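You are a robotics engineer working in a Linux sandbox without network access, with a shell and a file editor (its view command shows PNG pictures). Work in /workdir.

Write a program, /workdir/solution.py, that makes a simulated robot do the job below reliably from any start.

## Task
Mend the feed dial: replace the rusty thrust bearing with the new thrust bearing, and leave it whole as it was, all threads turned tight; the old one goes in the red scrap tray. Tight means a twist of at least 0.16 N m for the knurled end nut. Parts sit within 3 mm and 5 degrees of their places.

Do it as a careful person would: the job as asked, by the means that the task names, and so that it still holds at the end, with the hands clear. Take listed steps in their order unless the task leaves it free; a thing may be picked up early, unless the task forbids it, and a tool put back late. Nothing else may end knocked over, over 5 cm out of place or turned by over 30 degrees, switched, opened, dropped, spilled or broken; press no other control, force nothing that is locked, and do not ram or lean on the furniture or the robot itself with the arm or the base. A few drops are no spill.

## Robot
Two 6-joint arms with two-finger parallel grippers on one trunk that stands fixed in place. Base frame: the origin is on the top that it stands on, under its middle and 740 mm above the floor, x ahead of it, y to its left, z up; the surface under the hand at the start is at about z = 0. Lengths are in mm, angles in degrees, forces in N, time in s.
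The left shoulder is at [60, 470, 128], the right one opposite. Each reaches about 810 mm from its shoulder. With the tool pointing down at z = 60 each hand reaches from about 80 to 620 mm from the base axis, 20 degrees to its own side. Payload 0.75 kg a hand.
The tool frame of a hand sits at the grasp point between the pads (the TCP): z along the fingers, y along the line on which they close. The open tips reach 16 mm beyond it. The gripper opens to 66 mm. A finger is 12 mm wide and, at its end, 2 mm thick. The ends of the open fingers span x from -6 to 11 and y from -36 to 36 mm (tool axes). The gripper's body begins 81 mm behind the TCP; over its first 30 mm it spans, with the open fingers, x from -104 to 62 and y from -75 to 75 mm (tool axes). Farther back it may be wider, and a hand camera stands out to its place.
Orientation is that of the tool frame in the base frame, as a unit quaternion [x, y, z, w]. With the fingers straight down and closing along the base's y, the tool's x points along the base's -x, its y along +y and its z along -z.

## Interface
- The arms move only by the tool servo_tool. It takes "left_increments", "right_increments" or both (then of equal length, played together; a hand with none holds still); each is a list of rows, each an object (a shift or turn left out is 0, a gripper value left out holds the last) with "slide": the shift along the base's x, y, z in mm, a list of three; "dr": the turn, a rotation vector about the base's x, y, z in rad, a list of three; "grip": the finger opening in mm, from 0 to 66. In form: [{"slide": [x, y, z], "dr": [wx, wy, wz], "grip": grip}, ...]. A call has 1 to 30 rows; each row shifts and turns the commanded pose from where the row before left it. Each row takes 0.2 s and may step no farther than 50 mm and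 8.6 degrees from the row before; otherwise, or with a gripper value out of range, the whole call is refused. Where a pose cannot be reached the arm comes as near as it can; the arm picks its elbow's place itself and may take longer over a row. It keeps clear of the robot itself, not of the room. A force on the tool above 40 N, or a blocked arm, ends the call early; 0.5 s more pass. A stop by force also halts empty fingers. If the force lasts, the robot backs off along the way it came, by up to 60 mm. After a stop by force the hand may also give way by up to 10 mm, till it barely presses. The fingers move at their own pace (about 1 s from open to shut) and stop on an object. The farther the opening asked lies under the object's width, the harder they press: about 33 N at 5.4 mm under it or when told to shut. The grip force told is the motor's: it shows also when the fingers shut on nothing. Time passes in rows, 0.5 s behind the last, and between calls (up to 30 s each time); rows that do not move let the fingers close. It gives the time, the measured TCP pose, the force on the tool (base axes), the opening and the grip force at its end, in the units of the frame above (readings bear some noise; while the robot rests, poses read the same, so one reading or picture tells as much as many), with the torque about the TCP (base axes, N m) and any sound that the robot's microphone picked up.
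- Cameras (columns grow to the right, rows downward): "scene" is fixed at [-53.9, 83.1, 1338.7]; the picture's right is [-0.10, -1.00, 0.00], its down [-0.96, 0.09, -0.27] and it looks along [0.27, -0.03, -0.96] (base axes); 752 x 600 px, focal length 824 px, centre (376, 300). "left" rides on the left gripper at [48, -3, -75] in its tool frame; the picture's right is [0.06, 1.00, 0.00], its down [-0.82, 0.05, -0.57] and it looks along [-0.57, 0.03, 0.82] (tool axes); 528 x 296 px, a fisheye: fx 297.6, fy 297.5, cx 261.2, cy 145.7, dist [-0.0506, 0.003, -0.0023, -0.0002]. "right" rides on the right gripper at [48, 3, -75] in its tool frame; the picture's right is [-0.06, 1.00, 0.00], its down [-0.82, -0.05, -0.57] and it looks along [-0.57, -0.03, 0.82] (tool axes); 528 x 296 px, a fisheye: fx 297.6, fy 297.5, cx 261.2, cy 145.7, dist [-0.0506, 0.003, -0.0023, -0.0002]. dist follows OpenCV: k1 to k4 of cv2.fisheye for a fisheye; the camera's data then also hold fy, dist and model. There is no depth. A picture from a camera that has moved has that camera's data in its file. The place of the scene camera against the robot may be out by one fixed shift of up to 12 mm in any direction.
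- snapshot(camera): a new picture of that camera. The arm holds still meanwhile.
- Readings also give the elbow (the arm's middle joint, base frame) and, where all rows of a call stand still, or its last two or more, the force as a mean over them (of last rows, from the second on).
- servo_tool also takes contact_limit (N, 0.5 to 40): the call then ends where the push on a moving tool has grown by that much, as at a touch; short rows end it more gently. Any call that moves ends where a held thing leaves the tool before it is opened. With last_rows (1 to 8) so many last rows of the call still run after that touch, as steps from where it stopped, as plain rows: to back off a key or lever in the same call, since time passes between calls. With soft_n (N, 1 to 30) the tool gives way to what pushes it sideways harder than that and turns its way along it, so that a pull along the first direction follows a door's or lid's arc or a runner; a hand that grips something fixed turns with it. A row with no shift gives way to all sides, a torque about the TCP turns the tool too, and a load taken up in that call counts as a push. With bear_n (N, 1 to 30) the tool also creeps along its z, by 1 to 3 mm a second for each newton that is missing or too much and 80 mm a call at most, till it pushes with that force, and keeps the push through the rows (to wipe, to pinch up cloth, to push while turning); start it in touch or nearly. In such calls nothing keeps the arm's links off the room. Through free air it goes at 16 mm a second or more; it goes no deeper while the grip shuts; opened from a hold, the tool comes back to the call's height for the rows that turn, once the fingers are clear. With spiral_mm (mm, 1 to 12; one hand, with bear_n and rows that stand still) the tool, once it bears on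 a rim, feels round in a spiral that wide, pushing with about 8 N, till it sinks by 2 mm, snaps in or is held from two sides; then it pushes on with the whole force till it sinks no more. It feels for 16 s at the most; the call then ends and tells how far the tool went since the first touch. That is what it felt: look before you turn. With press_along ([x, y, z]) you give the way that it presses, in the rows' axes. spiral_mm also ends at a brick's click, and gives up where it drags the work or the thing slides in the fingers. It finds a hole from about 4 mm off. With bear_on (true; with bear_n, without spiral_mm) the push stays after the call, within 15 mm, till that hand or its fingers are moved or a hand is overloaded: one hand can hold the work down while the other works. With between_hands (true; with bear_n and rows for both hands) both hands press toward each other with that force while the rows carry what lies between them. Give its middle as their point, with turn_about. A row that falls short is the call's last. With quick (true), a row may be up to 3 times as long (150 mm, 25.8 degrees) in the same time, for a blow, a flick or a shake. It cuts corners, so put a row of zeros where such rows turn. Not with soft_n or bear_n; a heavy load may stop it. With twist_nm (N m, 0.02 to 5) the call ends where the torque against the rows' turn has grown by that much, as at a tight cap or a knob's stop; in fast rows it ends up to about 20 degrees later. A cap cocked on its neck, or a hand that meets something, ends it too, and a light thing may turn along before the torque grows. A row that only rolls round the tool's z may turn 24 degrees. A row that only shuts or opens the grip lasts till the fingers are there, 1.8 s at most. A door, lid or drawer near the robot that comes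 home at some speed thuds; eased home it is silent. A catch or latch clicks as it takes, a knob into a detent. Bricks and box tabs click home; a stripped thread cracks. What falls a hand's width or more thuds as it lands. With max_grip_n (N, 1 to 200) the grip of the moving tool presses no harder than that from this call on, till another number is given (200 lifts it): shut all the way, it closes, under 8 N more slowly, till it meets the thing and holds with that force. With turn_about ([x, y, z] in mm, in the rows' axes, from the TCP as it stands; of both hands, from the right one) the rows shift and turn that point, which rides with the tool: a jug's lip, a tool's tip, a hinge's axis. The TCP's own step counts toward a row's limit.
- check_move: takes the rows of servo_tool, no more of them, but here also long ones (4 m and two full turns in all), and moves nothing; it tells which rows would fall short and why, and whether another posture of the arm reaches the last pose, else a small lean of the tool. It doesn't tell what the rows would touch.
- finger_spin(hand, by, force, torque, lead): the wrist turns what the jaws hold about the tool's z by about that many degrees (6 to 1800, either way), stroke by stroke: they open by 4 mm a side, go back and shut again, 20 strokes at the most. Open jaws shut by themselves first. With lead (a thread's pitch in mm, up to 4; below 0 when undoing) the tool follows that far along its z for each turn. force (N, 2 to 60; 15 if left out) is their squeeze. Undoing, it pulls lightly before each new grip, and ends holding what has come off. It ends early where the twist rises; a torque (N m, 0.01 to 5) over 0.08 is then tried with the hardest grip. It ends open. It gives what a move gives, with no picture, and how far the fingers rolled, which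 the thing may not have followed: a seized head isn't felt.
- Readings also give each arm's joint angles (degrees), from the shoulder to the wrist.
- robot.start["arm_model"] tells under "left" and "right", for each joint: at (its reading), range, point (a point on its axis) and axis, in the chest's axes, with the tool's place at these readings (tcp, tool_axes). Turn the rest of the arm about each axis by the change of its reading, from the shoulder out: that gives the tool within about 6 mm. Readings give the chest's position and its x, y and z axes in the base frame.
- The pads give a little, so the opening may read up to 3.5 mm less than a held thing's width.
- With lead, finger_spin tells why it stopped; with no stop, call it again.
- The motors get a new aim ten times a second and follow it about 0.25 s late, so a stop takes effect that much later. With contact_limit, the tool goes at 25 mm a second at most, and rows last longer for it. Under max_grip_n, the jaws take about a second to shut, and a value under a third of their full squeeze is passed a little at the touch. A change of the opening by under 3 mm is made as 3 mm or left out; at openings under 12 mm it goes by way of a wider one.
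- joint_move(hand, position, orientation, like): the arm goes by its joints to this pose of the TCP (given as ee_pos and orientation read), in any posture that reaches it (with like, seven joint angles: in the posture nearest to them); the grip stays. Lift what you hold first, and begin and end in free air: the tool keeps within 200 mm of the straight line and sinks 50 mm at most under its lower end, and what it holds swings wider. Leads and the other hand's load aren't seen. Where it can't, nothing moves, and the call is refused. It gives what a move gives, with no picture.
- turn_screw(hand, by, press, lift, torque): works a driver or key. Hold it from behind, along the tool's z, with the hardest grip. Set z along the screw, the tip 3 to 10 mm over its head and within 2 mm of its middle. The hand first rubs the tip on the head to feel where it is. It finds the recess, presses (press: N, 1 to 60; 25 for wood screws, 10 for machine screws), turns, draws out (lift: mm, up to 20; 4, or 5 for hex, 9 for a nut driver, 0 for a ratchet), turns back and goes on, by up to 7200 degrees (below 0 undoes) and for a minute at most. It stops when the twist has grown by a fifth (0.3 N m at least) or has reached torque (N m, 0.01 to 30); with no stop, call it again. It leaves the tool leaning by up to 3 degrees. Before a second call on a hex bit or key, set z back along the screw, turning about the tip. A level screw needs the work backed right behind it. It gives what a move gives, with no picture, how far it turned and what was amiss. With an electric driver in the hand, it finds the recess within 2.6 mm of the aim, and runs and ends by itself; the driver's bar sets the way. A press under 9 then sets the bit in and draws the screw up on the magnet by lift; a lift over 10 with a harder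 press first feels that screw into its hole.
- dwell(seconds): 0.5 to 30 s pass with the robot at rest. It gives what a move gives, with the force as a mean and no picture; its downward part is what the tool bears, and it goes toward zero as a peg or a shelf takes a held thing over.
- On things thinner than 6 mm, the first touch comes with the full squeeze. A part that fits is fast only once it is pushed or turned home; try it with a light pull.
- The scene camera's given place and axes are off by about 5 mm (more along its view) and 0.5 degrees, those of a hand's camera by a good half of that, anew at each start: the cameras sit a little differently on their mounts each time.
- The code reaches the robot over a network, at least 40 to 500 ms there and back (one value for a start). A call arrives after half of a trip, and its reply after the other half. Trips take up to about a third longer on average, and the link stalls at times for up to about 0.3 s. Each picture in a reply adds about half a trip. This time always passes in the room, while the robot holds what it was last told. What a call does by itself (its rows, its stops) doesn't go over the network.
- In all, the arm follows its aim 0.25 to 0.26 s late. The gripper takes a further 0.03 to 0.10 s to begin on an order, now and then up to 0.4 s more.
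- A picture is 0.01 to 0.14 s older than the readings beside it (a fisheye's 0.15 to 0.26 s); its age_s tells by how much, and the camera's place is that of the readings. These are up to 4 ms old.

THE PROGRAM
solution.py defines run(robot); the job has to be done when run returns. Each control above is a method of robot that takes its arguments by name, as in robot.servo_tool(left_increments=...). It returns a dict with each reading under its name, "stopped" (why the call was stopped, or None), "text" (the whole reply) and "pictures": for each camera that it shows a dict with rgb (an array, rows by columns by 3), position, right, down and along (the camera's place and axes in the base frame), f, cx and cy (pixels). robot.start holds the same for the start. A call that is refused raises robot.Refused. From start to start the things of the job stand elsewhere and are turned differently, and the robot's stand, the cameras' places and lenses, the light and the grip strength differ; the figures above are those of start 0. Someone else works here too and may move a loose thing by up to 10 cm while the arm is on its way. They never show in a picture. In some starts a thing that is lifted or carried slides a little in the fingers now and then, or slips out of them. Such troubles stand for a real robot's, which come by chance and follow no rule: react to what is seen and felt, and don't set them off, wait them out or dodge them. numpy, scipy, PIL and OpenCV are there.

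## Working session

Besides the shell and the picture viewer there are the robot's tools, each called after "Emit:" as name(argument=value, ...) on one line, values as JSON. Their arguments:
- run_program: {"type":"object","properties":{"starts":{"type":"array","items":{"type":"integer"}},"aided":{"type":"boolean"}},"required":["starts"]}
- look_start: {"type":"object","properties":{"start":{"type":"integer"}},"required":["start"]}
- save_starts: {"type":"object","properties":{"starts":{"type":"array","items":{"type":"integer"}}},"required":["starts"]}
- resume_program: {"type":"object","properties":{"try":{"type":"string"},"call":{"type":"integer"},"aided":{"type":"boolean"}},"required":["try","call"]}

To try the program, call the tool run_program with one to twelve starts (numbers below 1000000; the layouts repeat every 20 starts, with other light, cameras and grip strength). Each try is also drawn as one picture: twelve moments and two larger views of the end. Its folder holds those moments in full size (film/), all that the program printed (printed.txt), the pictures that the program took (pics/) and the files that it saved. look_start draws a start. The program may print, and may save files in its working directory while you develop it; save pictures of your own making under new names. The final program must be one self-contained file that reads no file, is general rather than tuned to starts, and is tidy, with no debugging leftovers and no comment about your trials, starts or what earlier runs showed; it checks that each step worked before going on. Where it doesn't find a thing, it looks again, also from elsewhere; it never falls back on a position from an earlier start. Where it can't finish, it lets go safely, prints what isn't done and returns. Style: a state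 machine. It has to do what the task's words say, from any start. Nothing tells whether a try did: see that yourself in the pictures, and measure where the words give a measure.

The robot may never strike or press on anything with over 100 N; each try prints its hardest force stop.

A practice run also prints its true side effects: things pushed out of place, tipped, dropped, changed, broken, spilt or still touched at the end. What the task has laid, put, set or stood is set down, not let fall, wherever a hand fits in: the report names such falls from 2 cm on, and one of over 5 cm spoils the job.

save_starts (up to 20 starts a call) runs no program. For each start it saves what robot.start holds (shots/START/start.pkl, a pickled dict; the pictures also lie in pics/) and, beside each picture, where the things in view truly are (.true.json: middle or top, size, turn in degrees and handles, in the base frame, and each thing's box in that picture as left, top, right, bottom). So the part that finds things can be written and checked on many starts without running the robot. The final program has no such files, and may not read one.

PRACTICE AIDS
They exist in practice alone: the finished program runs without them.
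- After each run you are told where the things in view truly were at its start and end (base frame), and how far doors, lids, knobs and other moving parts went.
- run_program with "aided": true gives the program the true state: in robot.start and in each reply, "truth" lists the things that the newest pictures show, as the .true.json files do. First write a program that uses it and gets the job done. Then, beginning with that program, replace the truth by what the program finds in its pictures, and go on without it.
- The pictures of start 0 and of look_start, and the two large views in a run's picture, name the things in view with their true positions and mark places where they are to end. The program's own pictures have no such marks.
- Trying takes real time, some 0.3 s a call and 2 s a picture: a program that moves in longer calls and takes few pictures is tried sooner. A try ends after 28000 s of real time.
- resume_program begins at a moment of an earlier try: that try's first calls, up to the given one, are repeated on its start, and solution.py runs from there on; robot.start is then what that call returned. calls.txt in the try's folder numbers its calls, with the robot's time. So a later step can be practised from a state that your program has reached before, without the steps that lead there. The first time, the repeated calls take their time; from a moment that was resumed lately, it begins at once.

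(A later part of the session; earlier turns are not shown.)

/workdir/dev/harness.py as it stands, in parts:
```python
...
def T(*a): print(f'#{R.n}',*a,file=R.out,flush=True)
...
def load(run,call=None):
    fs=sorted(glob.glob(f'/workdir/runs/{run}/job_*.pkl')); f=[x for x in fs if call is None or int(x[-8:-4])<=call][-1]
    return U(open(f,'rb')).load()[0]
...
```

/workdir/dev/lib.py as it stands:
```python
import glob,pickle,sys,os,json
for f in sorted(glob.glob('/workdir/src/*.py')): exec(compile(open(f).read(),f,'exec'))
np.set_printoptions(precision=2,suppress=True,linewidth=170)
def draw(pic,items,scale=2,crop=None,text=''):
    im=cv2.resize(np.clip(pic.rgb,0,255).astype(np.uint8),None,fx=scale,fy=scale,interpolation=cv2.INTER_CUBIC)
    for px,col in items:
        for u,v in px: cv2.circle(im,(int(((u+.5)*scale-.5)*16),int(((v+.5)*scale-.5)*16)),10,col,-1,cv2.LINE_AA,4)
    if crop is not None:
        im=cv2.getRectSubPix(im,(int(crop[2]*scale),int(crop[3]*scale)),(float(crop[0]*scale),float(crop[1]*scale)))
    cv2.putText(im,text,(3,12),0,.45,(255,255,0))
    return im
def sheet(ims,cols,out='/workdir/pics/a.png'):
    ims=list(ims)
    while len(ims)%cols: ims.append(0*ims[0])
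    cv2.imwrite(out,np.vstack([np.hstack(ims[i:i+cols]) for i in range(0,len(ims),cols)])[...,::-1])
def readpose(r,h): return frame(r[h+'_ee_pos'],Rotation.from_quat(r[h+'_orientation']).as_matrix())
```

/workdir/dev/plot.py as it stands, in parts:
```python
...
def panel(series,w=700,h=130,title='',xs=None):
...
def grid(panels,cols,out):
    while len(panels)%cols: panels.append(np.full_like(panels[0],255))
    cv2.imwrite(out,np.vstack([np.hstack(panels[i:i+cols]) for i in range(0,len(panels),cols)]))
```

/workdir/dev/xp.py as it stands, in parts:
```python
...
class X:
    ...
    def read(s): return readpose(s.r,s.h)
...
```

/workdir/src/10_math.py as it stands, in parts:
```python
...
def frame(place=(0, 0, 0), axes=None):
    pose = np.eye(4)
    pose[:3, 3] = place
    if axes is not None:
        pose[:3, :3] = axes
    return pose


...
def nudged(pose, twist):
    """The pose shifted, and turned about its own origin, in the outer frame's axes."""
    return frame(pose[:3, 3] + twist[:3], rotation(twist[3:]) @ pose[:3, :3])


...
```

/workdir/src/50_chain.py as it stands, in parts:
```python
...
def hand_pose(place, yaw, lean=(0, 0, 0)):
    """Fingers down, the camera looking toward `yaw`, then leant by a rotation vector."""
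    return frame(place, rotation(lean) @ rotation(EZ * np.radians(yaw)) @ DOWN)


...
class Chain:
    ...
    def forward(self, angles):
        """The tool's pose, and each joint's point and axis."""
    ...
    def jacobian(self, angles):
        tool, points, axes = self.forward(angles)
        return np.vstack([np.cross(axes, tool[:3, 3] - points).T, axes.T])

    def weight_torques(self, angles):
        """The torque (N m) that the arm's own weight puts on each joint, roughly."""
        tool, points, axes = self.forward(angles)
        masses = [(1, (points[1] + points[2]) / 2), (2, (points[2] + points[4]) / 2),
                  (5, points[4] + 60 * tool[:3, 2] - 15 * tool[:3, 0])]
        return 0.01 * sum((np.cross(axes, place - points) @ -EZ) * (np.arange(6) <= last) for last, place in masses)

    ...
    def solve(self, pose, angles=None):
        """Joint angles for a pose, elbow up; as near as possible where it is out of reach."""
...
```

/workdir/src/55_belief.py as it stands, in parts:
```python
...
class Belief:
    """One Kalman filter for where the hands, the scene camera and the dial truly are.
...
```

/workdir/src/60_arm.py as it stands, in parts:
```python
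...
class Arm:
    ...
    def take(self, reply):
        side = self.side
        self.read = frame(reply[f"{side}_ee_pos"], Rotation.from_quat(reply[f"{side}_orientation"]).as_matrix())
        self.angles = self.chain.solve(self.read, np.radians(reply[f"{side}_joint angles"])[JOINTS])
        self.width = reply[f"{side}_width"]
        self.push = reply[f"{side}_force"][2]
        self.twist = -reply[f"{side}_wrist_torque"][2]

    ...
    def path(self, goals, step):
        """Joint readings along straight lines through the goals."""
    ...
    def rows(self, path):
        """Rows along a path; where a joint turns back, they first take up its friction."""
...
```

View /workdir/pics/a.png

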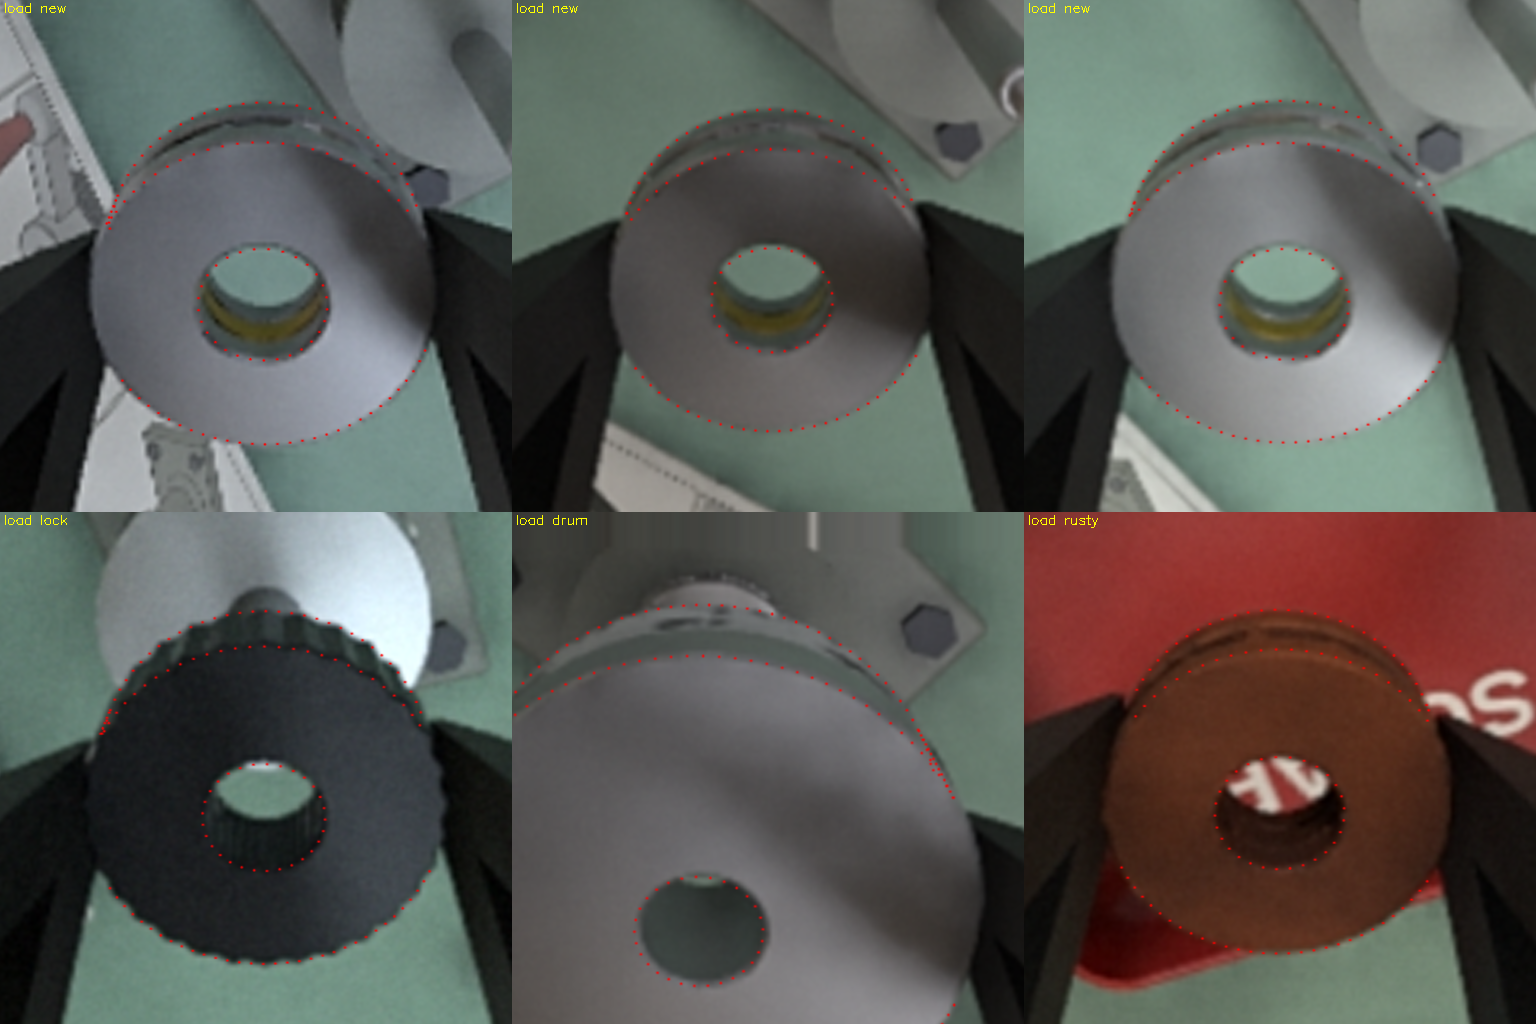

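```bash
cd /workdir; cat > dev/fr3.py <<'E'
import sys; sys.path.insert(0,'/workdir/dev')
from harness import *
import plot
class V(pickle.Unpickler):
    def find_class(s,m,n):
        if m in('lib','kit'): return globals().get(n,type(n,(),{}))
        return super().find_class(m,n)
log=V(open('runs/009_start4/log.pkl','rb')).load()[2][:68]+V(open('runs/010_start4/log.pkl','rb')).load()[2]
st=pickle.load(open('shots/4/start.pkl','rb'))
class F: start=st
a=Arm(F,'right',Belief()); ch=a.chain
cmd=hand_pose(a.read[:3,3],0); qc=ch.solve(cmd,a.angles); rows=[]; qp=a.angles
print(a.read[:3,3])
for n,k,r in log:
    if n!='servo_tool': continue
    for row in k['right_increments']:
        cmd=nudged(cmd,np.r_[row.get('slide',[0,0,0]),row.get('dr',[0,0,0])]); qc=ch.solve(cmd,qc)
    if r['stopped']: print('stop'); break
    a.take(r); J=ch.jacobian(a.angles); tau=J.T@np.r_[np.array(r['right_force'])/1000,r['right_wrist_torque']]
    rows.append((np.degrees(qc-a.angles),tau,np.degrees(a.angles-qp),ch.weight_torques(a.angles))); qp=a.angles
o,tau,dq,g=map(np.array,zip(*rows)); print(len(o))
P=[]
for j in range(6):
    A=np.c_[tau[:,j],g[:,j],np.ones(len(o))]; c=np.linalg.lstsq(A,o[:,j],rcond=None)[0]; res=o[:,j]-A@c
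    f=o[:,j]-c[1]*g[:,j]-c[2]; up=dq[:,j]>.15; dn=dq[:,j]<-.15
    print(j,'coef',c,'res %.3f'%res.std(),'up %.2f+-%.2f dn %.2f+-%.2f'%(f[up].mean(),f[up].std(),f[dn].mean(),f[dn].std()),'tau up %.2f+-%.2f dn %.2f+-%.2f'%(tau[up,j].mean(),tau[up,j].std(),tau[dn,j].mean(),tau[dn,j].std()),'g',g[:,j].min().round(2),g[:,j].max().round(2))
    x=np.arange(len(o)); P.append(plot.panel([f[up],f[dn],f[~up&~dn]],1200,120,f'J{j+1}',[x[up],x[dn],x[~up&~dn]]))
plot.grid(P,1,'pics/a.png')
E
python3 dev/fr3.py
```

```text
[ 259.9 -125.   319.9]
217
0 coef [-0.49  0.    0.03] res 0.220 up 0.13+-0.20 dn 0.03+-0.26 tau up -0.06+-0.25 dn 0.05+-0.33 g 0.0 0.0
1 coef [-0.15 -0.03 -0.51] res 0.653 up 0.46+-0.42 dn -0.72+-0.45 tau up 0.07+-2.94 dn 0.91+-1.78 g 4.16 9.05
2 coef [-0.13 -0.52  1.55] res 0.487 up 0.35+-0.51 dn -0.48+-0.49 tau up -2.23+-1.93 dn 2.65+-2.22 g 3.47 4.68
3 coef [-0.02  0.42 -0.12] res 0.269 up 0.02+-0.19 dn -0.10+-0.32 tau up -0.04+-0.12 dn 0.02+-0.15 g -0.14 0.17
4 coef [ 0.06  1.57 -0.06] res 0.548 up 0.31+-0.48 dn -0.23+-0.50 tau up 0.69+-1.52 dn -0.83+-1.59 g -0.12 0.37
5 coef [ -5.88 -28.72   0.44] res 0.341 up 0.26+-0.50 dn -0.13+-0.41 tau up -0.02+-0.06 dn 0.01+-0.04 g -0.01 0.01
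```

```bash
cd /workdir; cat > dev/fr3.py <<'E'
import sys; sys.path.insert(0,'/workdir/dev')
from harness import *
import plot
from scipy.optimize import least_squares
class V(pickle.Unpickler):
    def find_class(s,m,n):
        if m in('lib','kit'): return globals().get(n,type(n,(),{}))
        return super().find_class(m,n)
log=V(open('runs/009_start4/log.pkl','rb')).load()[2][:68]+V(open('runs/010_start4/log.pkl','rb')).load()[2]
st=pickle.load(open('shots/4/start.pkl','rb'))
class F: start=st
a=Arm(F,'right',Belief()); ch=a.chain; read0=a.read.copy()
acc=np.eye(4); rows=[]; qp=a.angles
for n,k,r in log:
    if n!='servo_tool': continue
    for row in k['right_increments']: acc=nudged(acc,np.r_[row.get('slide',[0,0,0]),row.get('dr',[0,0,0])])
    a.take(r); J=ch.jacobian(a.angles); tool,pts,ax=ch.forward(a.angles)
    Fv=np.array(r['right_force'])/1000
    rows.append((acc.copy(),a.read.copy(),np.linalg.inv(J),np.r_[np.cross(ax,pts[4]-pts)[:3]@Fv,(J.T@np.r_[0,0,0,r['right_wrist_torque']])[3:]],np.degrees(a.angles-qp),ch.weight_torques(a.angles))); qp=a.angles
acc,read,Ji,tau,dq,g=map(np.array,zip(*rows))
def offs(x):
    c0=nudged(read0,np.r_[x[:3],np.radians(x[3:])])
    return np.array([np.degrees(ji@gap(frame(c0[:3,3]+A[:3,3],A[:3,:3]@c0[:3,:3]),rd)) for A,rd,ji in zip(acc,read,Ji)])
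def res(x,show=False):
    o=offs(x); R_=[];P=[]
    for j in range(6):
        up=dq[:,j]>.1; dn=dq[:,j]<-.1; m=up|dn
        A=np.c_[np.sign(dq[:,j]),g[:,j]*(j in(1,2,4)),np.ones(len(o))*(j in (1,2,4))]; c=np.linalg.lstsq(A[m],o[m,j],rcond=None)[0]; R_.append((o[:,j]-A@c)[m])
        if show:
            f=o[:,j]-A[:,1:]@c[1:]; k=np.polyfit(tau[:,j],f,1)
            print(j,c,'res %.3f'%R_[-1].std(),'vs tau',k,'res %.3f'%(f-np.polyval(k,tau[:,j])).std()); xx=np.arange(len(o))
            P.append(plot.panel([f[up],f[dn],f[~m]],1200,120,f'J{j+1}',[xx[up],xx[dn],xx[~m]]))
    if show: plot.grid(P,1,'pics/a.png')
    return np.concatenate(R_+[x[:3]*.02])
x=least_squares(res,np.zeros(6),loss='soft_l1',f_scale=.2,diff_step=None).x; print(x); res(x,True)
E
python3 dev/fr3.py
```

```text
[ 0.47  0.59 -2.16  0.92 -0.41  0.12]
0 [0. 0. 0.] res 0.293 vs tau [-0.58 -0.04] res 0.193
1 [ 0.64 -0.12  0.28] res 0.475 vs tau [-0.23  0.14] res 0.422
2 [ 0.41  0.02 -0.72] res 0.469 vs tau [-0.22  0.08] res 0.450
3 [0.06 0.   0.  ] res 0.184 vs tau [-0.21  0.02] res 0.188
4 [ 0.25  0.77 -0.31] res 0.488 vs tau [-0.75 -0.03] res 0.503
5 [0.14 0.   0.  ] res 0.399 vs tau [-5.31 -0.04] res 0.309
```

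View /workdir/pics/a.png

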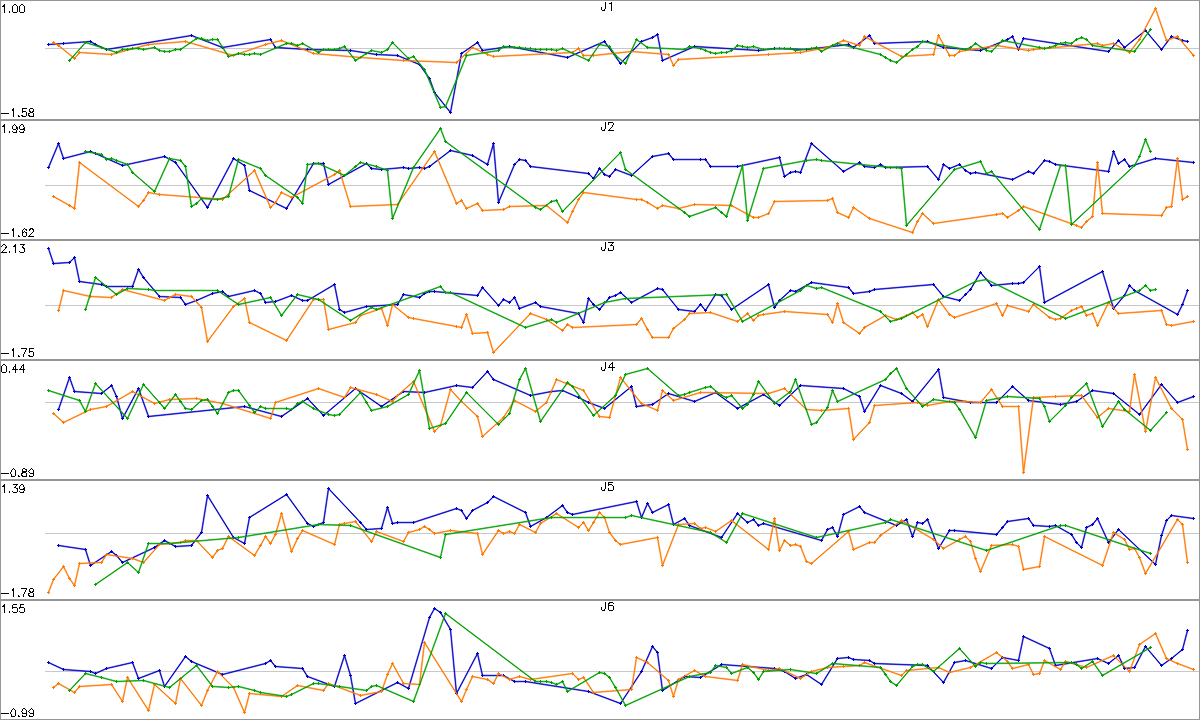

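```bash
cd /workdir; ls; wc -l src/*; cat src/00_head.py src/10_math.py src/20_picture.py
```

```text
dev
pics
runs
shots
solution.py
src
start0
   14 src/00_head.py
   82 src/10_math.py
  283 src/20_picture.py
   67 src/30_shapes.py
   59 src/40_parts.py
   88 src/50_chain.py
   58 src/55_belief.py
  237 src/60_arm.py
   78 src/70_table.py
  188 src/75_bench.py
  315 src/80_job.py
 1469 total
"""Replaces the thrust bearing of the feed dial.

The dial is taken apart from the top (nut, crank, lock ring, drum, bearing), the rusty
bearing goes into the scrap tray, and the stack is built up again on the new one. The
hands' true poses come from fitting known shapes to the pictures of their cameras.
"""
from collections import Counter, namedtuple
from enum import Enum, auto

import cv2
import numpy as np
from numpy.linalg import norm
from scipy.spatial.transform import Rotation

# ---------------------------------------------------------------------------
# Frames (4 x 4 matrices, mm)
# ---------------------------------------------------------------------------
EX, EY, EZ = np.eye(3)


def frame(place=(0, 0, 0), axes=None):
    pose = np.eye(4)
    pose[:3, 3] = place
    if axes is not None:
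        pose[:3, :3] = axes
    return pose


def rotation(vector):
    return cv2.Rodrigues(np.asarray(vector, float))[0]


def turn_of(axes):
    """The rotation vector of a rotation matrix."""
    return Rotation.from_matrix(axes[:3, :3]).as_rotvec()


def upright(place, yaw=0.0):
    return frame(place, rotation(EZ * np.radians(yaw)))


def inverse(pose):
    return frame(-pose[:3, :3].T @ pose[:3, 3], pose[:3, :3].T)


def carry(pose, points):
    return np.asarray(points, float) @ pose[:3, :3].T + pose[:3, 3]


def nudged(pose, twist):
    """The pose shifted, and turned about its own origin, in the outer frame's axes."""
    return frame(pose[:3, 3] + twist[:3], rotation(twist[3:]) @ pose[:3, :3])


def shifted(pose, shift):
    return frame(pose[:3, 3] + shift, pose[:3, :3])


def gap(goal, pose):
    """The twist that nudges pose onto goal."""
    return np.r_[goal[:3, 3] - pose[:3, 3], turn_of(goal[:3, :3] @ pose[:3, :3].T)]


def yaw_of(pose):
    return np.degrees(np.arctan2(pose[1, 0], pose[0, 0]))


def lean_of(pose):
    return np.degrees(np.arccos(min(1.0, abs(pose[2, 2]))))


def wrap(angle, period=360.0):
    return (angle + period / 2) % period - period / 2


def unit(vectors):
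    return vectors / np.maximum(norm(vectors, axis=-1, keepdims=True), 1e-9)


def circle(count):
    angles = np.linspace(0, 2 * np.pi, count, endpoint=False)
    return np.c_[np.cos(angles), np.sin(angles), 0 * angles]


def spread(shifts, turns):
    """Covariance of a twist from deviations in mm and degrees, one for all axes or one each."""
    return np.diag(np.r_[np.ones(3) * shifts, np.ones(3) * np.radians(turns)] ** 2)


def lever(arm):
    """Maps a twist about one point to the same motion about the point `arm` away."""
    matrix = np.eye(6)
    matrix[:3, 3:] = np.cross(np.eye(3), arm).T
    return matrix


# ---------------------------------------------------------------------------
# Pictures, and fitting the outline of a known shape to their edges
# ---------------------------------------------------------------------------
class Picture:
    """One camera picture. `pose` is the best knowledge of where the camera was."""

    def __init__(self, data):
        self.rgb = data["rgb"].astype(np.float32)
        self.size = np.array(self.rgb.shape[1::-1])
        self.focal = np.array([data["f"], data.get("fy", data["f"])])
        self.centre = np.array([data["cx"], data["cy"]])
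        self.dist = data["dist"] if data.get("model") == "fisheye" else None
        axes = np.array([data["right"], data["down"], data["along"]]).T
        self.told = frame(data["position"], Rotation.from_matrix(axes).as_matrix())
        self.pose = self.told
        self.slopes = None
        self.hidden = np.zeros(self.rgb.shape[:2], np.uint8)
        self.smooth = cv2.GaussianBlur(self.rgb, (0, 0), 0.7)

    def _bend(self, angle):
        return angle * np.polyval([*self.dist[::-1], 1], angle ** 2)

    def lens(self, points):
        """Pixels of points given in the camera's frame."""
        side, depth = points[..., :2], points[..., 2:]
        if self.dist is None:
            return self.centre + self.focal * side / np.maximum(depth, 1.0)
        angle = np.arctan2(norm(side, axis=-1, keepdims=True), depth)
        return self.centre + self.focal * unit(side) * self._bend(np.minimum(angle, 1.45))

    def project(self, points):
        return self.lens(carry(inverse(self.pose), points))

    def rays(self, pixels):
        """Directions of pixels in the base frame."""
        side = (np.asarray(pixels, float) - self.centre) / self.focal
        bent = norm(side, axis=-1, keepdims=True)
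        angle = np.arctan(bent) if self.dist is None else bent
        for _ in range(0 if self.dist is None else 8):
            angle = angle + bent - self._bend(angle)
        rays = np.concatenate([unit(side) * np.sin(angle), np.cos(angle)], -1)
        return rays @ self.pose[:3, :3].T

    def on_level(self, pixels, height):
        rays, eye = self.rays(pixels), self.pose[:3, 3]
        return eye + rays * (height - eye[2]) / np.minimum(rays[..., 2:], -1e-3)

    def shows(self, pixels, margin=2):
        inside = np.all((pixels >= margin) & (pixels <= self.size - 1 - margin), axis=-1)
        cells = np.clip(np.rint(pixels), 0, self.size - 1).astype(int)
        return inside & (self.hidden[cells[..., 1], cells[..., 0]] == 0)

    def sample(self, pixels, image=None):
        image = self.smooth if image is None else image
        flat = np.asarray(pixels, np.float32).reshape(-1, 2)
        count = len(flat)
        grid = np.resize(flat, (count // 1024 + 1, 1024, 2))
        values = cv2.remap(image, grid, None, cv2.INTER_LINEAR, borderMode=cv2.BORDER_REPLICATE)
        return values.reshape(-1, *image.shape[2:])[:count].reshape(pixels.shape[:-1] + image.shape[2:])

    def hide(self, corners):
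        """Blank out a convex body, with a small margin."""
        points = np.linspace(*np.broadcast_arrays(corners[:, None], corners[None]), 6)
        hull = cv2.convexHull(np.rint(self.project(points.reshape(-1, 3))).astype(np.int32))
        cv2.fillConvexPoly(self.hidden, hull, 1)
        cv2.polylines(self.hidden, [hull], True, 1, 4)

    def top_view(self, places, height):
        """The picture as it lies on a level plane, and where it shows that plane."""
        pixels = self.project(np.dstack([places, np.full(places.shape[:2], height)]))
        return self.sample(pixels), self.shows(pixels)


def grain(image, shown, blur):
    """Direction of the edges as a doubled angle, of length near 1 on clear ones."""
    along_u = cv2.Sobel(image, cv2.CV_32F, 1, 0, scale=1 / 8)
    along_v = cv2.Sobel(image, cv2.CV_32F, 0, 1, scale=1 / 8)
    uu, vv, uv = ((a * b).sum(2) for a, b in ((along_u, along_u), (along_v, along_v), (along_u, along_v)))
    field = np.dstack([uu - vv, 2 * uv]) / (uu + vv + 30.0)[..., None]
    return cv2.GaussianBlur(field * shown[..., None], (0, 0), blur)


def doubled(normals):
    return np.c_[normals[:, 0] ** 2 - normals[:, 1] ** 2, 2 * normals[:, 0] * normals[:, 1]]


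class Shape:
    """Edges and solids of a rigid thing in its own frame.

    rings (x, y, z, radius) are level circles; walls (x, y, radius, foot, top) are
    upright cylinders that show an outline; lines (from, to, facing) are straight
    edges, seen only from the side they face, or from all sides if that is zero;
    solids (x, y, radius, foot, top) are cylinders that hide what lies behind them.
    """

    def __init__(self, rings=(), walls=(), lines=(), solids=()):
        self.rings, self.walls, self.lines, self.solids = map(list, (rings, walls, lines, solids))

    def __add__(self, other):
        return Shape(self.rings + other.rings, self.walls + other.walls,
                     self.lines + other.lines, self.solids + other.solids)

    def at(self, pose):
        """The same shape, carried to an upright pose."""
        def moved(cylinders):
            return [(*carry(pose, (x, y, 0))[:2], radius, foot + pose[2, 3], top + pose[2, 3])
                    for x, y, radius, foot, top in cylinders]
        return Shape([(*carry(pose, ring[:3]), ring[3]) for ring in self.rings], moved(self.walls),
                     [(*carry(pose, line[:2]), pose[:3, :3] @ line[2]) for line in self.lines],
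                     moved(self.solids))

    def edges(self, eye, pitch):
        """Points along all edges as seen from eye, with their directions."""
        points, tangents = [np.zeros((0, 3))], [np.zeros((0, 3))]
        lines = [(start, end) for start, end, facing in self.lines if np.dot(eye - start, facing) >= 0]
        for x, y, z, radius in self.rings:
            outward = circle(max(12, int(2 * np.pi * radius / pitch)))
            points.append((x, y, z) + radius * outward)
            tangents.append(np.cross(EZ, outward))
        for x, y, radius, foot, top in self.walls:
            distance = np.hypot(eye[0] - x, eye[1] - y)
            for side in (-1, 1) if distance > 1.15 * radius else ():
                angle = np.arctan2(eye[1] - y, eye[0] - x) + side * np.arccos(radius / distance)
                rim = (x + radius * np.cos(angle), y + radius * np.sin(angle))
                lines.append(((*rim, foot), (*rim, top)))
        for start, end in np.reshape(lines, (-1, 2, 3)):
            count = max(2, int(norm(end - start) / pitch))
            points.append(start + np.outer((np.arange(count) + 0.5) / count, end - start))
            tangents.append(np.tile(unit(end - start), (count, 1)))
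        return np.vstack(points), np.vstack(tangents)

    def hides(self, points, eye, margin=-0.3):
        hidden = np.zeros(len(points), bool)
        ray = eye - points
        rise = np.where(abs(ray[:, 2]) < 1e-6, 1e-6, ray[:, 2])
        for x, y, radius, foot, top in self.solids:
            ends = (np.array([[foot - margin], [top + margin]]) - points[:, 2]) / rise
            first, last = np.maximum(ends.min(0), 0), np.minimum(ends.max(0), 1)
            offset = points[:, :2] - (x, y)
            nearest = -(offset * ray[:, :2]).sum(1) / np.maximum((ray[:, :2] ** 2).sum(1), 1e-9)
            passing = offset + np.clip(nearest, first, last)[:, None] * ray[:, :2]
            hidden |= (first < last) & (norm(passing, axis=1) < radius + margin)
        return hidden


def outline(picture, shape, pose, screens=(), step=2.5):
    """The visible edge points of a shape: in its frame, as pixels, and their normals."""
    eye = carry(inverse(pose), picture.pose[:3, 3])
    points, tangents = shape.edges(eye, step * max(norm(eye) - 40, 80) / picture.focal[0])
    seen = ~shape.hides(points, eye)
    for screen, screen_pose in screens:
        into = inverse(screen_pose)
        seen &= ~screen.hides(carry(into @ pose, points), carry(into, picture.pose[:3, 3]), 1.0)
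    pixels = picture.project(carry(pose, points))
    along = unit(picture.project(carry(pose, points + 0.1 * tangents)) - pixels)
    seen &= picture.shows(pixels)
    return points[seen], pixels[seen], (along[:, ::-1] * (1, -1))[seen]


def nearest_edges(picture, pixels, normals, reach):
    """For each pixel, the offset of the best edge along its normal, and its contrast."""
    steps = np.arange(-reach - 1.0, reach + 1.01, 0.5)
    across = pixels[:, None] + steps[:, None] * normals[:, None]
    along = (normals[:, ::-1] * (1, -1))[:, None]
    profile = sum(picture.sample(across + k * along) for k in (-1, 0, 1)) / 3
    slope = norm(profile[:, 2:] - profile[:, :-2], axis=2)
    before, here, after = slope[:, :-2], slope[:, 1:-1], slope[:, 2:]
    merit = np.sqrt(here) * np.exp(-0.5 * (steps[2:-2] / (0.75 * reach)) ** 2)
    merit *= (here >= before) & (here > after)
    rows, best = np.arange(len(pixels)), merit.argmax(1)
    before, here, after = before[rows, best], here[rows, best], after[rows, best]
    fraction = 0.5 * (before - after) / np.minimum(before - 2 * here + after, -1e-6)
    return steps[2:-2][best] + 0.5 * np.clip(fraction, -1, 1), here * (merit[rows, best] > 0)


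Fit = namedtuple("Fit", "pose information share count")


def fit_shape(picture, shape, guess, doubt, screens=(), reaches=(5, 3.5, 2.5, 1.5, 1.5), start=None):
    """Move a shape from a guess of covariance `doubt` onto the picture's edges."""
    pose = guess if start is None else start
    prior = np.linalg.inv(doubt)
    probes = np.diag([0.01] * 3 + [1e-4] * 3)
    for reach in reaches:
        points, pixels, normals = outline(picture, shape, pose, screens)
        if len(points) < 8:
            return Fit(guess, np.zeros((6, 6)), 0.0, 0)
        offsets, contrast = nearest_edges(picture, pixels, normals, reach)
        targets = pixels + offsets[:, None] * normals
        trust = contrast ** 2 / (contrast ** 2 + 25.0) * (contrast > 2.5)
        slopes = np.stack([((picture.project(carry(nudged(pose, probe), points)) - pixels)
                            * normals).sum(1) / probe.sum() for probe in probes], 1)
        for scale in (0.6 * reach, 0.4 * reach, 0.3 * reach):
            misses = ((targets - picture.project(carry(pose, points))) * normals).sum(1)
            weights = trust / (1 + (misses / scale) ** 2) ** 2 / max(scale, 1.0) ** 2
            information = slopes.T @ (weights[:, None] * slopes)
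            pull = slopes.T @ (weights * misses) + prior @ gap(guess, pose)
            pose = nudged(pose, np.linalg.solve(information + prior, pull))
    return Fit(pose, information, float(np.mean(trust * (abs(misses) < 0.9))), len(points))


def match_map(field, pixels, normals, shifts):
    """How well an outline agrees with the picture's grain under each of some shifts."""
    cells = np.rint(pixels + shifts[:, None]).astype(int)
    inside = np.all((cells >= 0) & (cells < field.shape[1::-1]), axis=2)
    cells[~inside] = 0
    return ((field[cells[..., 1], cells[..., 0]] * doubled(normals)).sum(2) * inside).mean(1)


def square_grid(half, step):
    ticks = np.arange(-(half // step), half // step + 1) * step
    return np.stack(np.meshgrid(ticks, ticks), -1)


def best_apart(scores, places, count, apart):
    """Indices of the highest scores whose places lie at least `apart` from each other."""
    scores, chosen = np.array(scores, float), []
    while len(chosen) < count and np.isfinite(scores).any():
        chosen.append(int(scores.argmax()))
        scores[norm(places - places[chosen[-1]], axis=1) < apart] = -np.inf
    return chosen


def seek_shape(picture, shape, guess, doubt, screens=(), tries=4):
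    """Like fit_shape, but first looks for the outline all over the range of the doubt."""
    points, pixels, normals = outline(picture, shape, guess, screens)
    if len(points) < 8:
        return Fit(guess, np.zeros((6, 6)), 0.0, 0)
    middle, eye = carry(guess, points.mean(0)), picture.pose[:3, 3]
    arm = lever(middle - guess[:3, 3])[:3]
    sway = np.sqrt(np.linalg.eigvalsh(arm @ doubt @ arm.T)[-1]) * picture.focal[0] / norm(middle - eye)
    shifts = square_grid(np.clip(2.5 * sway, 4, 60), 2).reshape(-1, 2)
    scores = match_map(grain(picture.smooth, picture.hidden == 0, 2), pixels, normals, shifts)
    fits = []
    for index in best_apart(scores, shifts, tries, 4):
        here, there = picture.rays(picture.project(middle) + np.outer((0, 1), shifts[index]))
        pull = doubt @ arm.T
        gain = pull @ np.linalg.inv(arm @ pull + 1e4 * np.outer(here, here) + 1e-3 * np.eye(3))
        start = nudged(guess, gain @ ((there - here) * norm(middle - eye)))
        fits.append(fit_shape(picture, shape, guess, doubt, screens, (4, 3, 2, 1.5, 1.5), start))
        if sway > 8:
            fits.append(fit_shape(picture, shape, guess, doubt, screens, (8, 6, 4, 3, 2, 1.5, 1.5), start))
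    return max(fits, key=lambda fit: fit.share)


def likely_poses(picture, shape, middle, half, yaws=(0,), floor=0.0, count=5):
    """Upright poses within a square at which a shape's level edges agree best with the picture."""
    cell = 1.5
    places = middle[:2] + square_grid(half, cell)
    points, tangents = shape.edges(EZ * 1e4, cell)
    level = (abs(tangents[:, 2]) < 0.1) & ~shape.hides(points, EZ * 1e4)
    points, normals = points[level], np.cross(tangents[level], EZ)
    span = int(norm(points[:, :2], axis=1).max() / cell) + 1
    scores = np.zeros((len(yaws), *places.shape[:2]), np.float32)
    heights = np.rint(points[:, 2] / 2) * 2
    for height in np.unique(heights):
        field = cv2.split(grain(*picture.top_view(places, floor + height), 0.8))
        for score, yaw in zip(scores, yaws):
            turn = upright((0, 0, 0), yaw)
            cells = np.rint(carry(turn, points[heights == height]) / cell).astype(int) + span
            for layer, weights in zip(field, doubled(carry(turn, normals[heights == height])).T):
                kernel = np.zeros((2 * span + 1, 2 * span + 1), np.float32)
                np.add.at(kernel, (cells[:, 1], cells[:, 0]), weights)
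                score += cv2.filter2D(layer, -1, kernel, borderType=cv2.BORDER_CONSTANT)
    places, best_yaws = places.reshape(-1, 2), scores.argmax(0).ravel()
    return [upright((*places[index], floor), yaws[best_yaws[index]])
            for index in best_apart(scores.max(0).ravel(), places, count, 12)]


def tint(colours):
    """Red and blue against green, whatever the brightness."""
    logs = np.log(colours + 12)
    return logs[..., ::2] - logs[..., 1:2]


def is_red(colours):
    return (tint(colours)[..., 0] > 0.35) & (tint(colours)[..., 1] > -0.22)


def colours_round(picture, pose, radius, height=0.0):
    """The colours that a picture shows on a circle about a pose."""
    pixels = picture.project(carry(pose, radius * circle(32) + height * EZ))
    return picture.sample(pixels)[picture.shows(pixels)]
```

```bash
cd /workdir; cat src/30_shapes.py src/40_parts.py src/50_chain.py
```

```text
# ---------------------------------------------------------------------------
# Shapes: the gripper's fingers, the dial and its parts
# ---------------------------------------------------------------------------
CORNERS = np.array([(1, 1), (1, -1), (-1, -1), (-1, 1)])
HEXAGON = circle(6)[:, :2]


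def finger_edges(width):
    """The three straight edges that each finger shows its camera, in the tool frame."""
    edges = np.array([[(6.8, 0.0, 15.9), (-0.8, 0.0, 15.9)],
                      [(-2.4, 0.15, 14.1), (-13.2, 3.1, -16.4)],
                      [(8.45, 3.25, 13.8), (11.9, 10.05, -2.9)]]) + (0, width / 2, 0)
    return Shape(lines=[(*edge, np.zeros(3)) for edge in (*edges, *(edges * (1, -1, 1)))])


def finger_hulls(width):
    hull = np.array([(8, 0, 16), (-1.8, 0, 16), (8, 2.4, 16), (-14.5, 3.4, -20), (12.4, 11, -5),
                     (-25.5, 5, -55), (17.5, 25, -30), (20.5, 70, -50), (-25.5, 70, -62)]) + (0, width / 2, 0)
    return hull, hull * (1, -1, 1)


def hand_underside(width):
    """Points all over the side of the hand that faces the work, in the tool frame."""
    body = square_grid(104, 8).reshape(-1, 2)
    body = body[(body[:, 0] <= 64) & (abs(body[:, 1]) <= 76)]
    camera = (48, 0, -58) + np.vstack([20 * circle(12), 10 * circle(6)])
    finger = np.vstack([np.linspace((x, width / 2 + 2, 16), (3 * x, width / 4 + 58, -55), 12) for x in (-7, 0, 8)])
    return np.vstack([np.c_[body, np.full(len(body), -81)], camera, finger, finger * (1, -1, 1)])


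def polygon(corners, height, facing=0):
    """A level, convex outline; its sides show from without (1), within (-1) or anywhere (0)."""
    corners = np.c_[corners, np.full(len(corners), height)]
    lines = []
    for start, end in zip(corners, np.roll(corners, 1, axis=0)):
        outward = np.cross(end - start, EZ)
        lines.append((start, end, facing * outward * np.sign(outward @ (start - corners.mean(0)))))
    return lines


def disc(radius, height):
    return Shape(rings=[(0, 0, 0, radius), (0, 0, height, radius), (0, 0, height, 6.25)],
                 walls=[(0, 0, radius, 1, height - 1)], solids=[(0, 0, radius - 0.4, 0, height - 0.3)])


def bolt(place):
    return polygon(place + 7.5 * HEXAGON, 18.2, -1) + polygon(place + 6.7 * HEXAGON, 12, 1)


BASE = Shape(
    lines=(polygon(CORNERS * (44.2, 60), 12.3, -1) + polygon(CORNERS * (43.9, 58.3), 10.8, 1)
           + polygon(CORNERS * (44.6, 58.9), 0, 1) + [line for at in CORNERS * (32, 47) for line in bolt(at)]),
    walls=[(0, 0, 22.6, 22, 54), (0, 0, 29.7, 63, 69), (0, 0, 5.5, 72, 131), (0, 0, 3.8, 136, 146)],
    rings=[(0, 0, 70, 29.8), (0, 0, 148, 3.1)],
    solids=[(0, 0, 21.5, 12, 62), (0, 0, 29.3, 62, 70), (0, 0, 5.2, 70, 133), (0, 0, 3.4, 133, 147.7)])
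BEARING = disc(16.95, 12)
DRUM = disc(27.75, 22)
RING = disc(18.6, 12)
CRANK = Shape(
    rings=[(0, 0, 18.9, 14.5), (0, 0, 18.9, 6.25), (0, 0, 0, 14.9), (0, 35, 18.4, 8), (0, -50, 54, 4)],
    walls=[(0, 0, 14.8, 1, 18), (0, 35, 11.9, 7, 14), (0, -50, 7.1, 38, 48), (0, -50, 9, 5, 12)],
    solids=[(0, 0, 14.3, 0, 18.6), (0, 35, 11.7, 4, 15), (0, 35, 8.5, 15, 18.2), (0, -50, 8.7, 3, 15),
            (0, -50, 5.5, 15, 32), (0, -50, 6.8, 32, 52)] + [(0, y, 5.5, 4, 15) for y in range(-42, 25, 6)])
NUT = Shape(rings=[(0, 0, 18, 13.4), (0, 0, 18, 4.45), (0, 0, 5, 13.6)], walls=[(0, 0, 13.7, 6, 17)],
            solids=[(0, 0, 9, 0, 5), (0, 0, 13.2, 5, 17.7)])
SPINDLE_TOP = 148.0
PITCH = 1.25
THREAD_LENGTH = 7.5


class Where(Enum):
    SPINDLE = auto()
    HAND = auto()
    TABLE = auto()
    TRAY = auto()
    LOST = auto()


class Finish(Enum):
    """Tint of a surface, and half the logarithm of its brightness against the table's."""
    STEEL = (0.0, 0.02, 0.08)
    BLACK = (0.0, 0.05, -0.33)
    RUST = (0.52, -0.3, -0.15)
    BRASS = (0.12, -0.7, 0.08)


class Part:
    """A part of the dial, and what is known of its whereabouts."""

    def __init__(self, name, shape, finish, level, pad, keeps_yaw=False):
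        self.name, self.shape, self.finish, self.keeps_yaw = name, shape, finish, keeps_yaw
        self.pad = np.array(pad)
        self.radius, self.height = shape.walls[0][2], shape.rings[0][2] or shape.rings[1][2]
        self.span = max(np.hypot(x, y) + radius for x, y, radius, _, _ in shape.solids)
        self.round = self.span < self.radius + 1
        self.opening = min(66.0, 2 * self.radius + 16)
        self.seat = frame(level * EZ)
        self.where = Where.SPINDLE
        self.on_dial = self.seat
        self.on_table = None
        self.in_hand = None

    def fills(self, width):
        return abs(width + 0.7 - 2 * self.radius) < 3.5

    def grasp(self, yaw, tilt=0.0):
        """The hand's pose in the part's frame, with the pads across its middle."""
        along, height = self.pad
        return hand_pose(height * EZ, yaw) @ frame(axes=rotation(EY * np.radians(tilt))) @ frame((-along, 0, -10))

    def grasps(self, tilts=(0,)):
        yaws = range(0, 360, 15) if self.round else (90, 270)
        return [self.grasp(yaw, tilt) for tilt in tilts for yaw in yaws]

    def has_its_finish(self, picture, pose):
        face = colours_round(picture, pose, self.radius / 2 + 3, self.height)
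        ground = colours_round(picture, pose, self.radius + 14)
        if min(len(face), len(ground)) < 6:
            return False
        face, ground = np.median(face, axis=0), np.median(ground, axis=0)
        seen = np.r_[tint(face), 0.5 * np.log((face.sum() + 1) / (ground.sum() + 1))]
        return min(Finish, key=lambda finish: norm(seen - finish.value)) is self.finish


# ---------------------------------------------------------------------------
# The arms: kinematics, and where a hand truly is
# ---------------------------------------------------------------------------
DOWN = np.diag([-1.0, 1.0, -1.0])
JOINTS = [0, 1, 3, 4, 5, 6]


def hand_pose(place, yaw, lean=(0, 0, 0)):
    """Fingers down, the camera looking toward `yaw`, then leant by a rotation vector."""
    return frame(place, rotation(lean) @ rotation(EZ * np.radians(yaw)) @ DOWN)


def yaw_and_lean(pose):
    axis = np.cross(-EZ, pose[:3, 2])
    lean = unit(axis) * np.arctan2(norm(axis), -pose[2, 2])
    return yaw_of(rotation(-lean) @ pose[:3, :3] @ DOWN), lean


class Chain:
    """The six joints of one arm."""

    def __init__(self, model, chest):
        self.rest = np.radians(model["at"])[JOINTS]
        self.limits = np.radians(model["range"])[JOINTS]
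        self.points = carry(chest, model["point"])[JOINTS]
        self.axes = unit(np.array(model["axis"])[JOINTS] @ chest[:3, :3].T)
        self.tool = chest @ frame(model["tcp"], Rotation.from_matrix(np.transpose(model["tool_axes"])).as_matrix())
        self.shoulder = self.points[1]
        self.length = norm(self.points[2] - self.points[1]) + norm(self.points[4] - self.points[2])
        self.hand_length = norm(self.tool[:3, 3] - self.points[4])

    def forward(self, angles):
        """The tool's pose, and each joint's point and axis."""
        link, points, axes = np.eye(4), [], []
        for point, axis, turn in zip(self.points, self.axes, angles - self.rest):
            points.append(carry(link, point))
            axes.append(link[:3, :3] @ axis)
            link = link @ frame(point, rotation(axis * turn)) @ frame(-point)
        return link @ self.tool, np.array(points), np.array(axes)

    def jacobian(self, angles):
        tool, points, axes = self.forward(angles)
        return np.vstack([np.cross(axes, tool[:3, 3] - points).T, axes.T])

    def weight_torques(self, angles):
        """The torque (N m) that the arm's own weight puts on each joint, roughly."""
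        tool, points, axes = self.forward(angles)
        masses = [(1, (points[1] + points[2]) / 2), (2, (points[2] + points[4]) / 2),
                  (5, points[4] + 60 * tool[:3, 2] - 15 * tool[:3, 0])]
        return 0.01 * sum((np.cross(axes, place - points) @ -EZ) * (np.arange(6) <= last) for last, place in masses)

    def heading(self, place):
        return np.degrees(np.arctan2(place[1] - self.shoulder[1], place[0] - self.shoulder[0]))

    def unwound(self, yaw, place):
        """The same yaw as the wrist meets it, within half a turn of the arm's heading."""
        return self.heading(place) + wrap(yaw - self.heading(place))

    def slack(self, pose):
        """How many mm the arm is short of being stretched."""
        return self.length - norm(pose[:3, 3] - self.hand_length * pose[:3, 2] - self.shoulder)

    def solve(self, pose, angles=None):
        """Joint angles for a pose, elbow up; as near as possible where it is out of reach."""
        if angles is None:
            heading = np.radians(self.heading(pose[:3, 3]))
            roll = np.radians(wrap(yaw_and_lean(pose)[0] - np.degrees(heading)))
            sense = np.sign(self.axes[0, 2])
            angles = np.array([sense * heading, 0.4, 1.2, 0.0, 1.6, -sense * roll])
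        scale = np.array([1, 1, 1, 300, 300, 300])
        for _ in range(25):
            miss = scale * gap(pose, self.forward(angles)[0])
            if norm(miss) < 0.01:
                break
            slopes = scale[:, None] * self.jacobian(angles)
            step = np.linalg.solve(slopes.T @ slopes + 30 * np.eye(6), slopes.T @ miss)
            angles = angles + step / max(1.0, 2.5 * abs(step).max())
            angles[2] = max(angles[2], 0.03)
        return angles

    def reaches(self, pose, spare=8.0):
        if self.slack(pose) < spare:
            return False
        angles = self.solve(pose)
        margins = np.minimum(angles - self.limits[:, 0], self.limits[:, 1] - angles)
        return bool(np.all(margins > np.radians([5, 0.25 * spare, 0, 5, 0.25 * spare, 8])))
```

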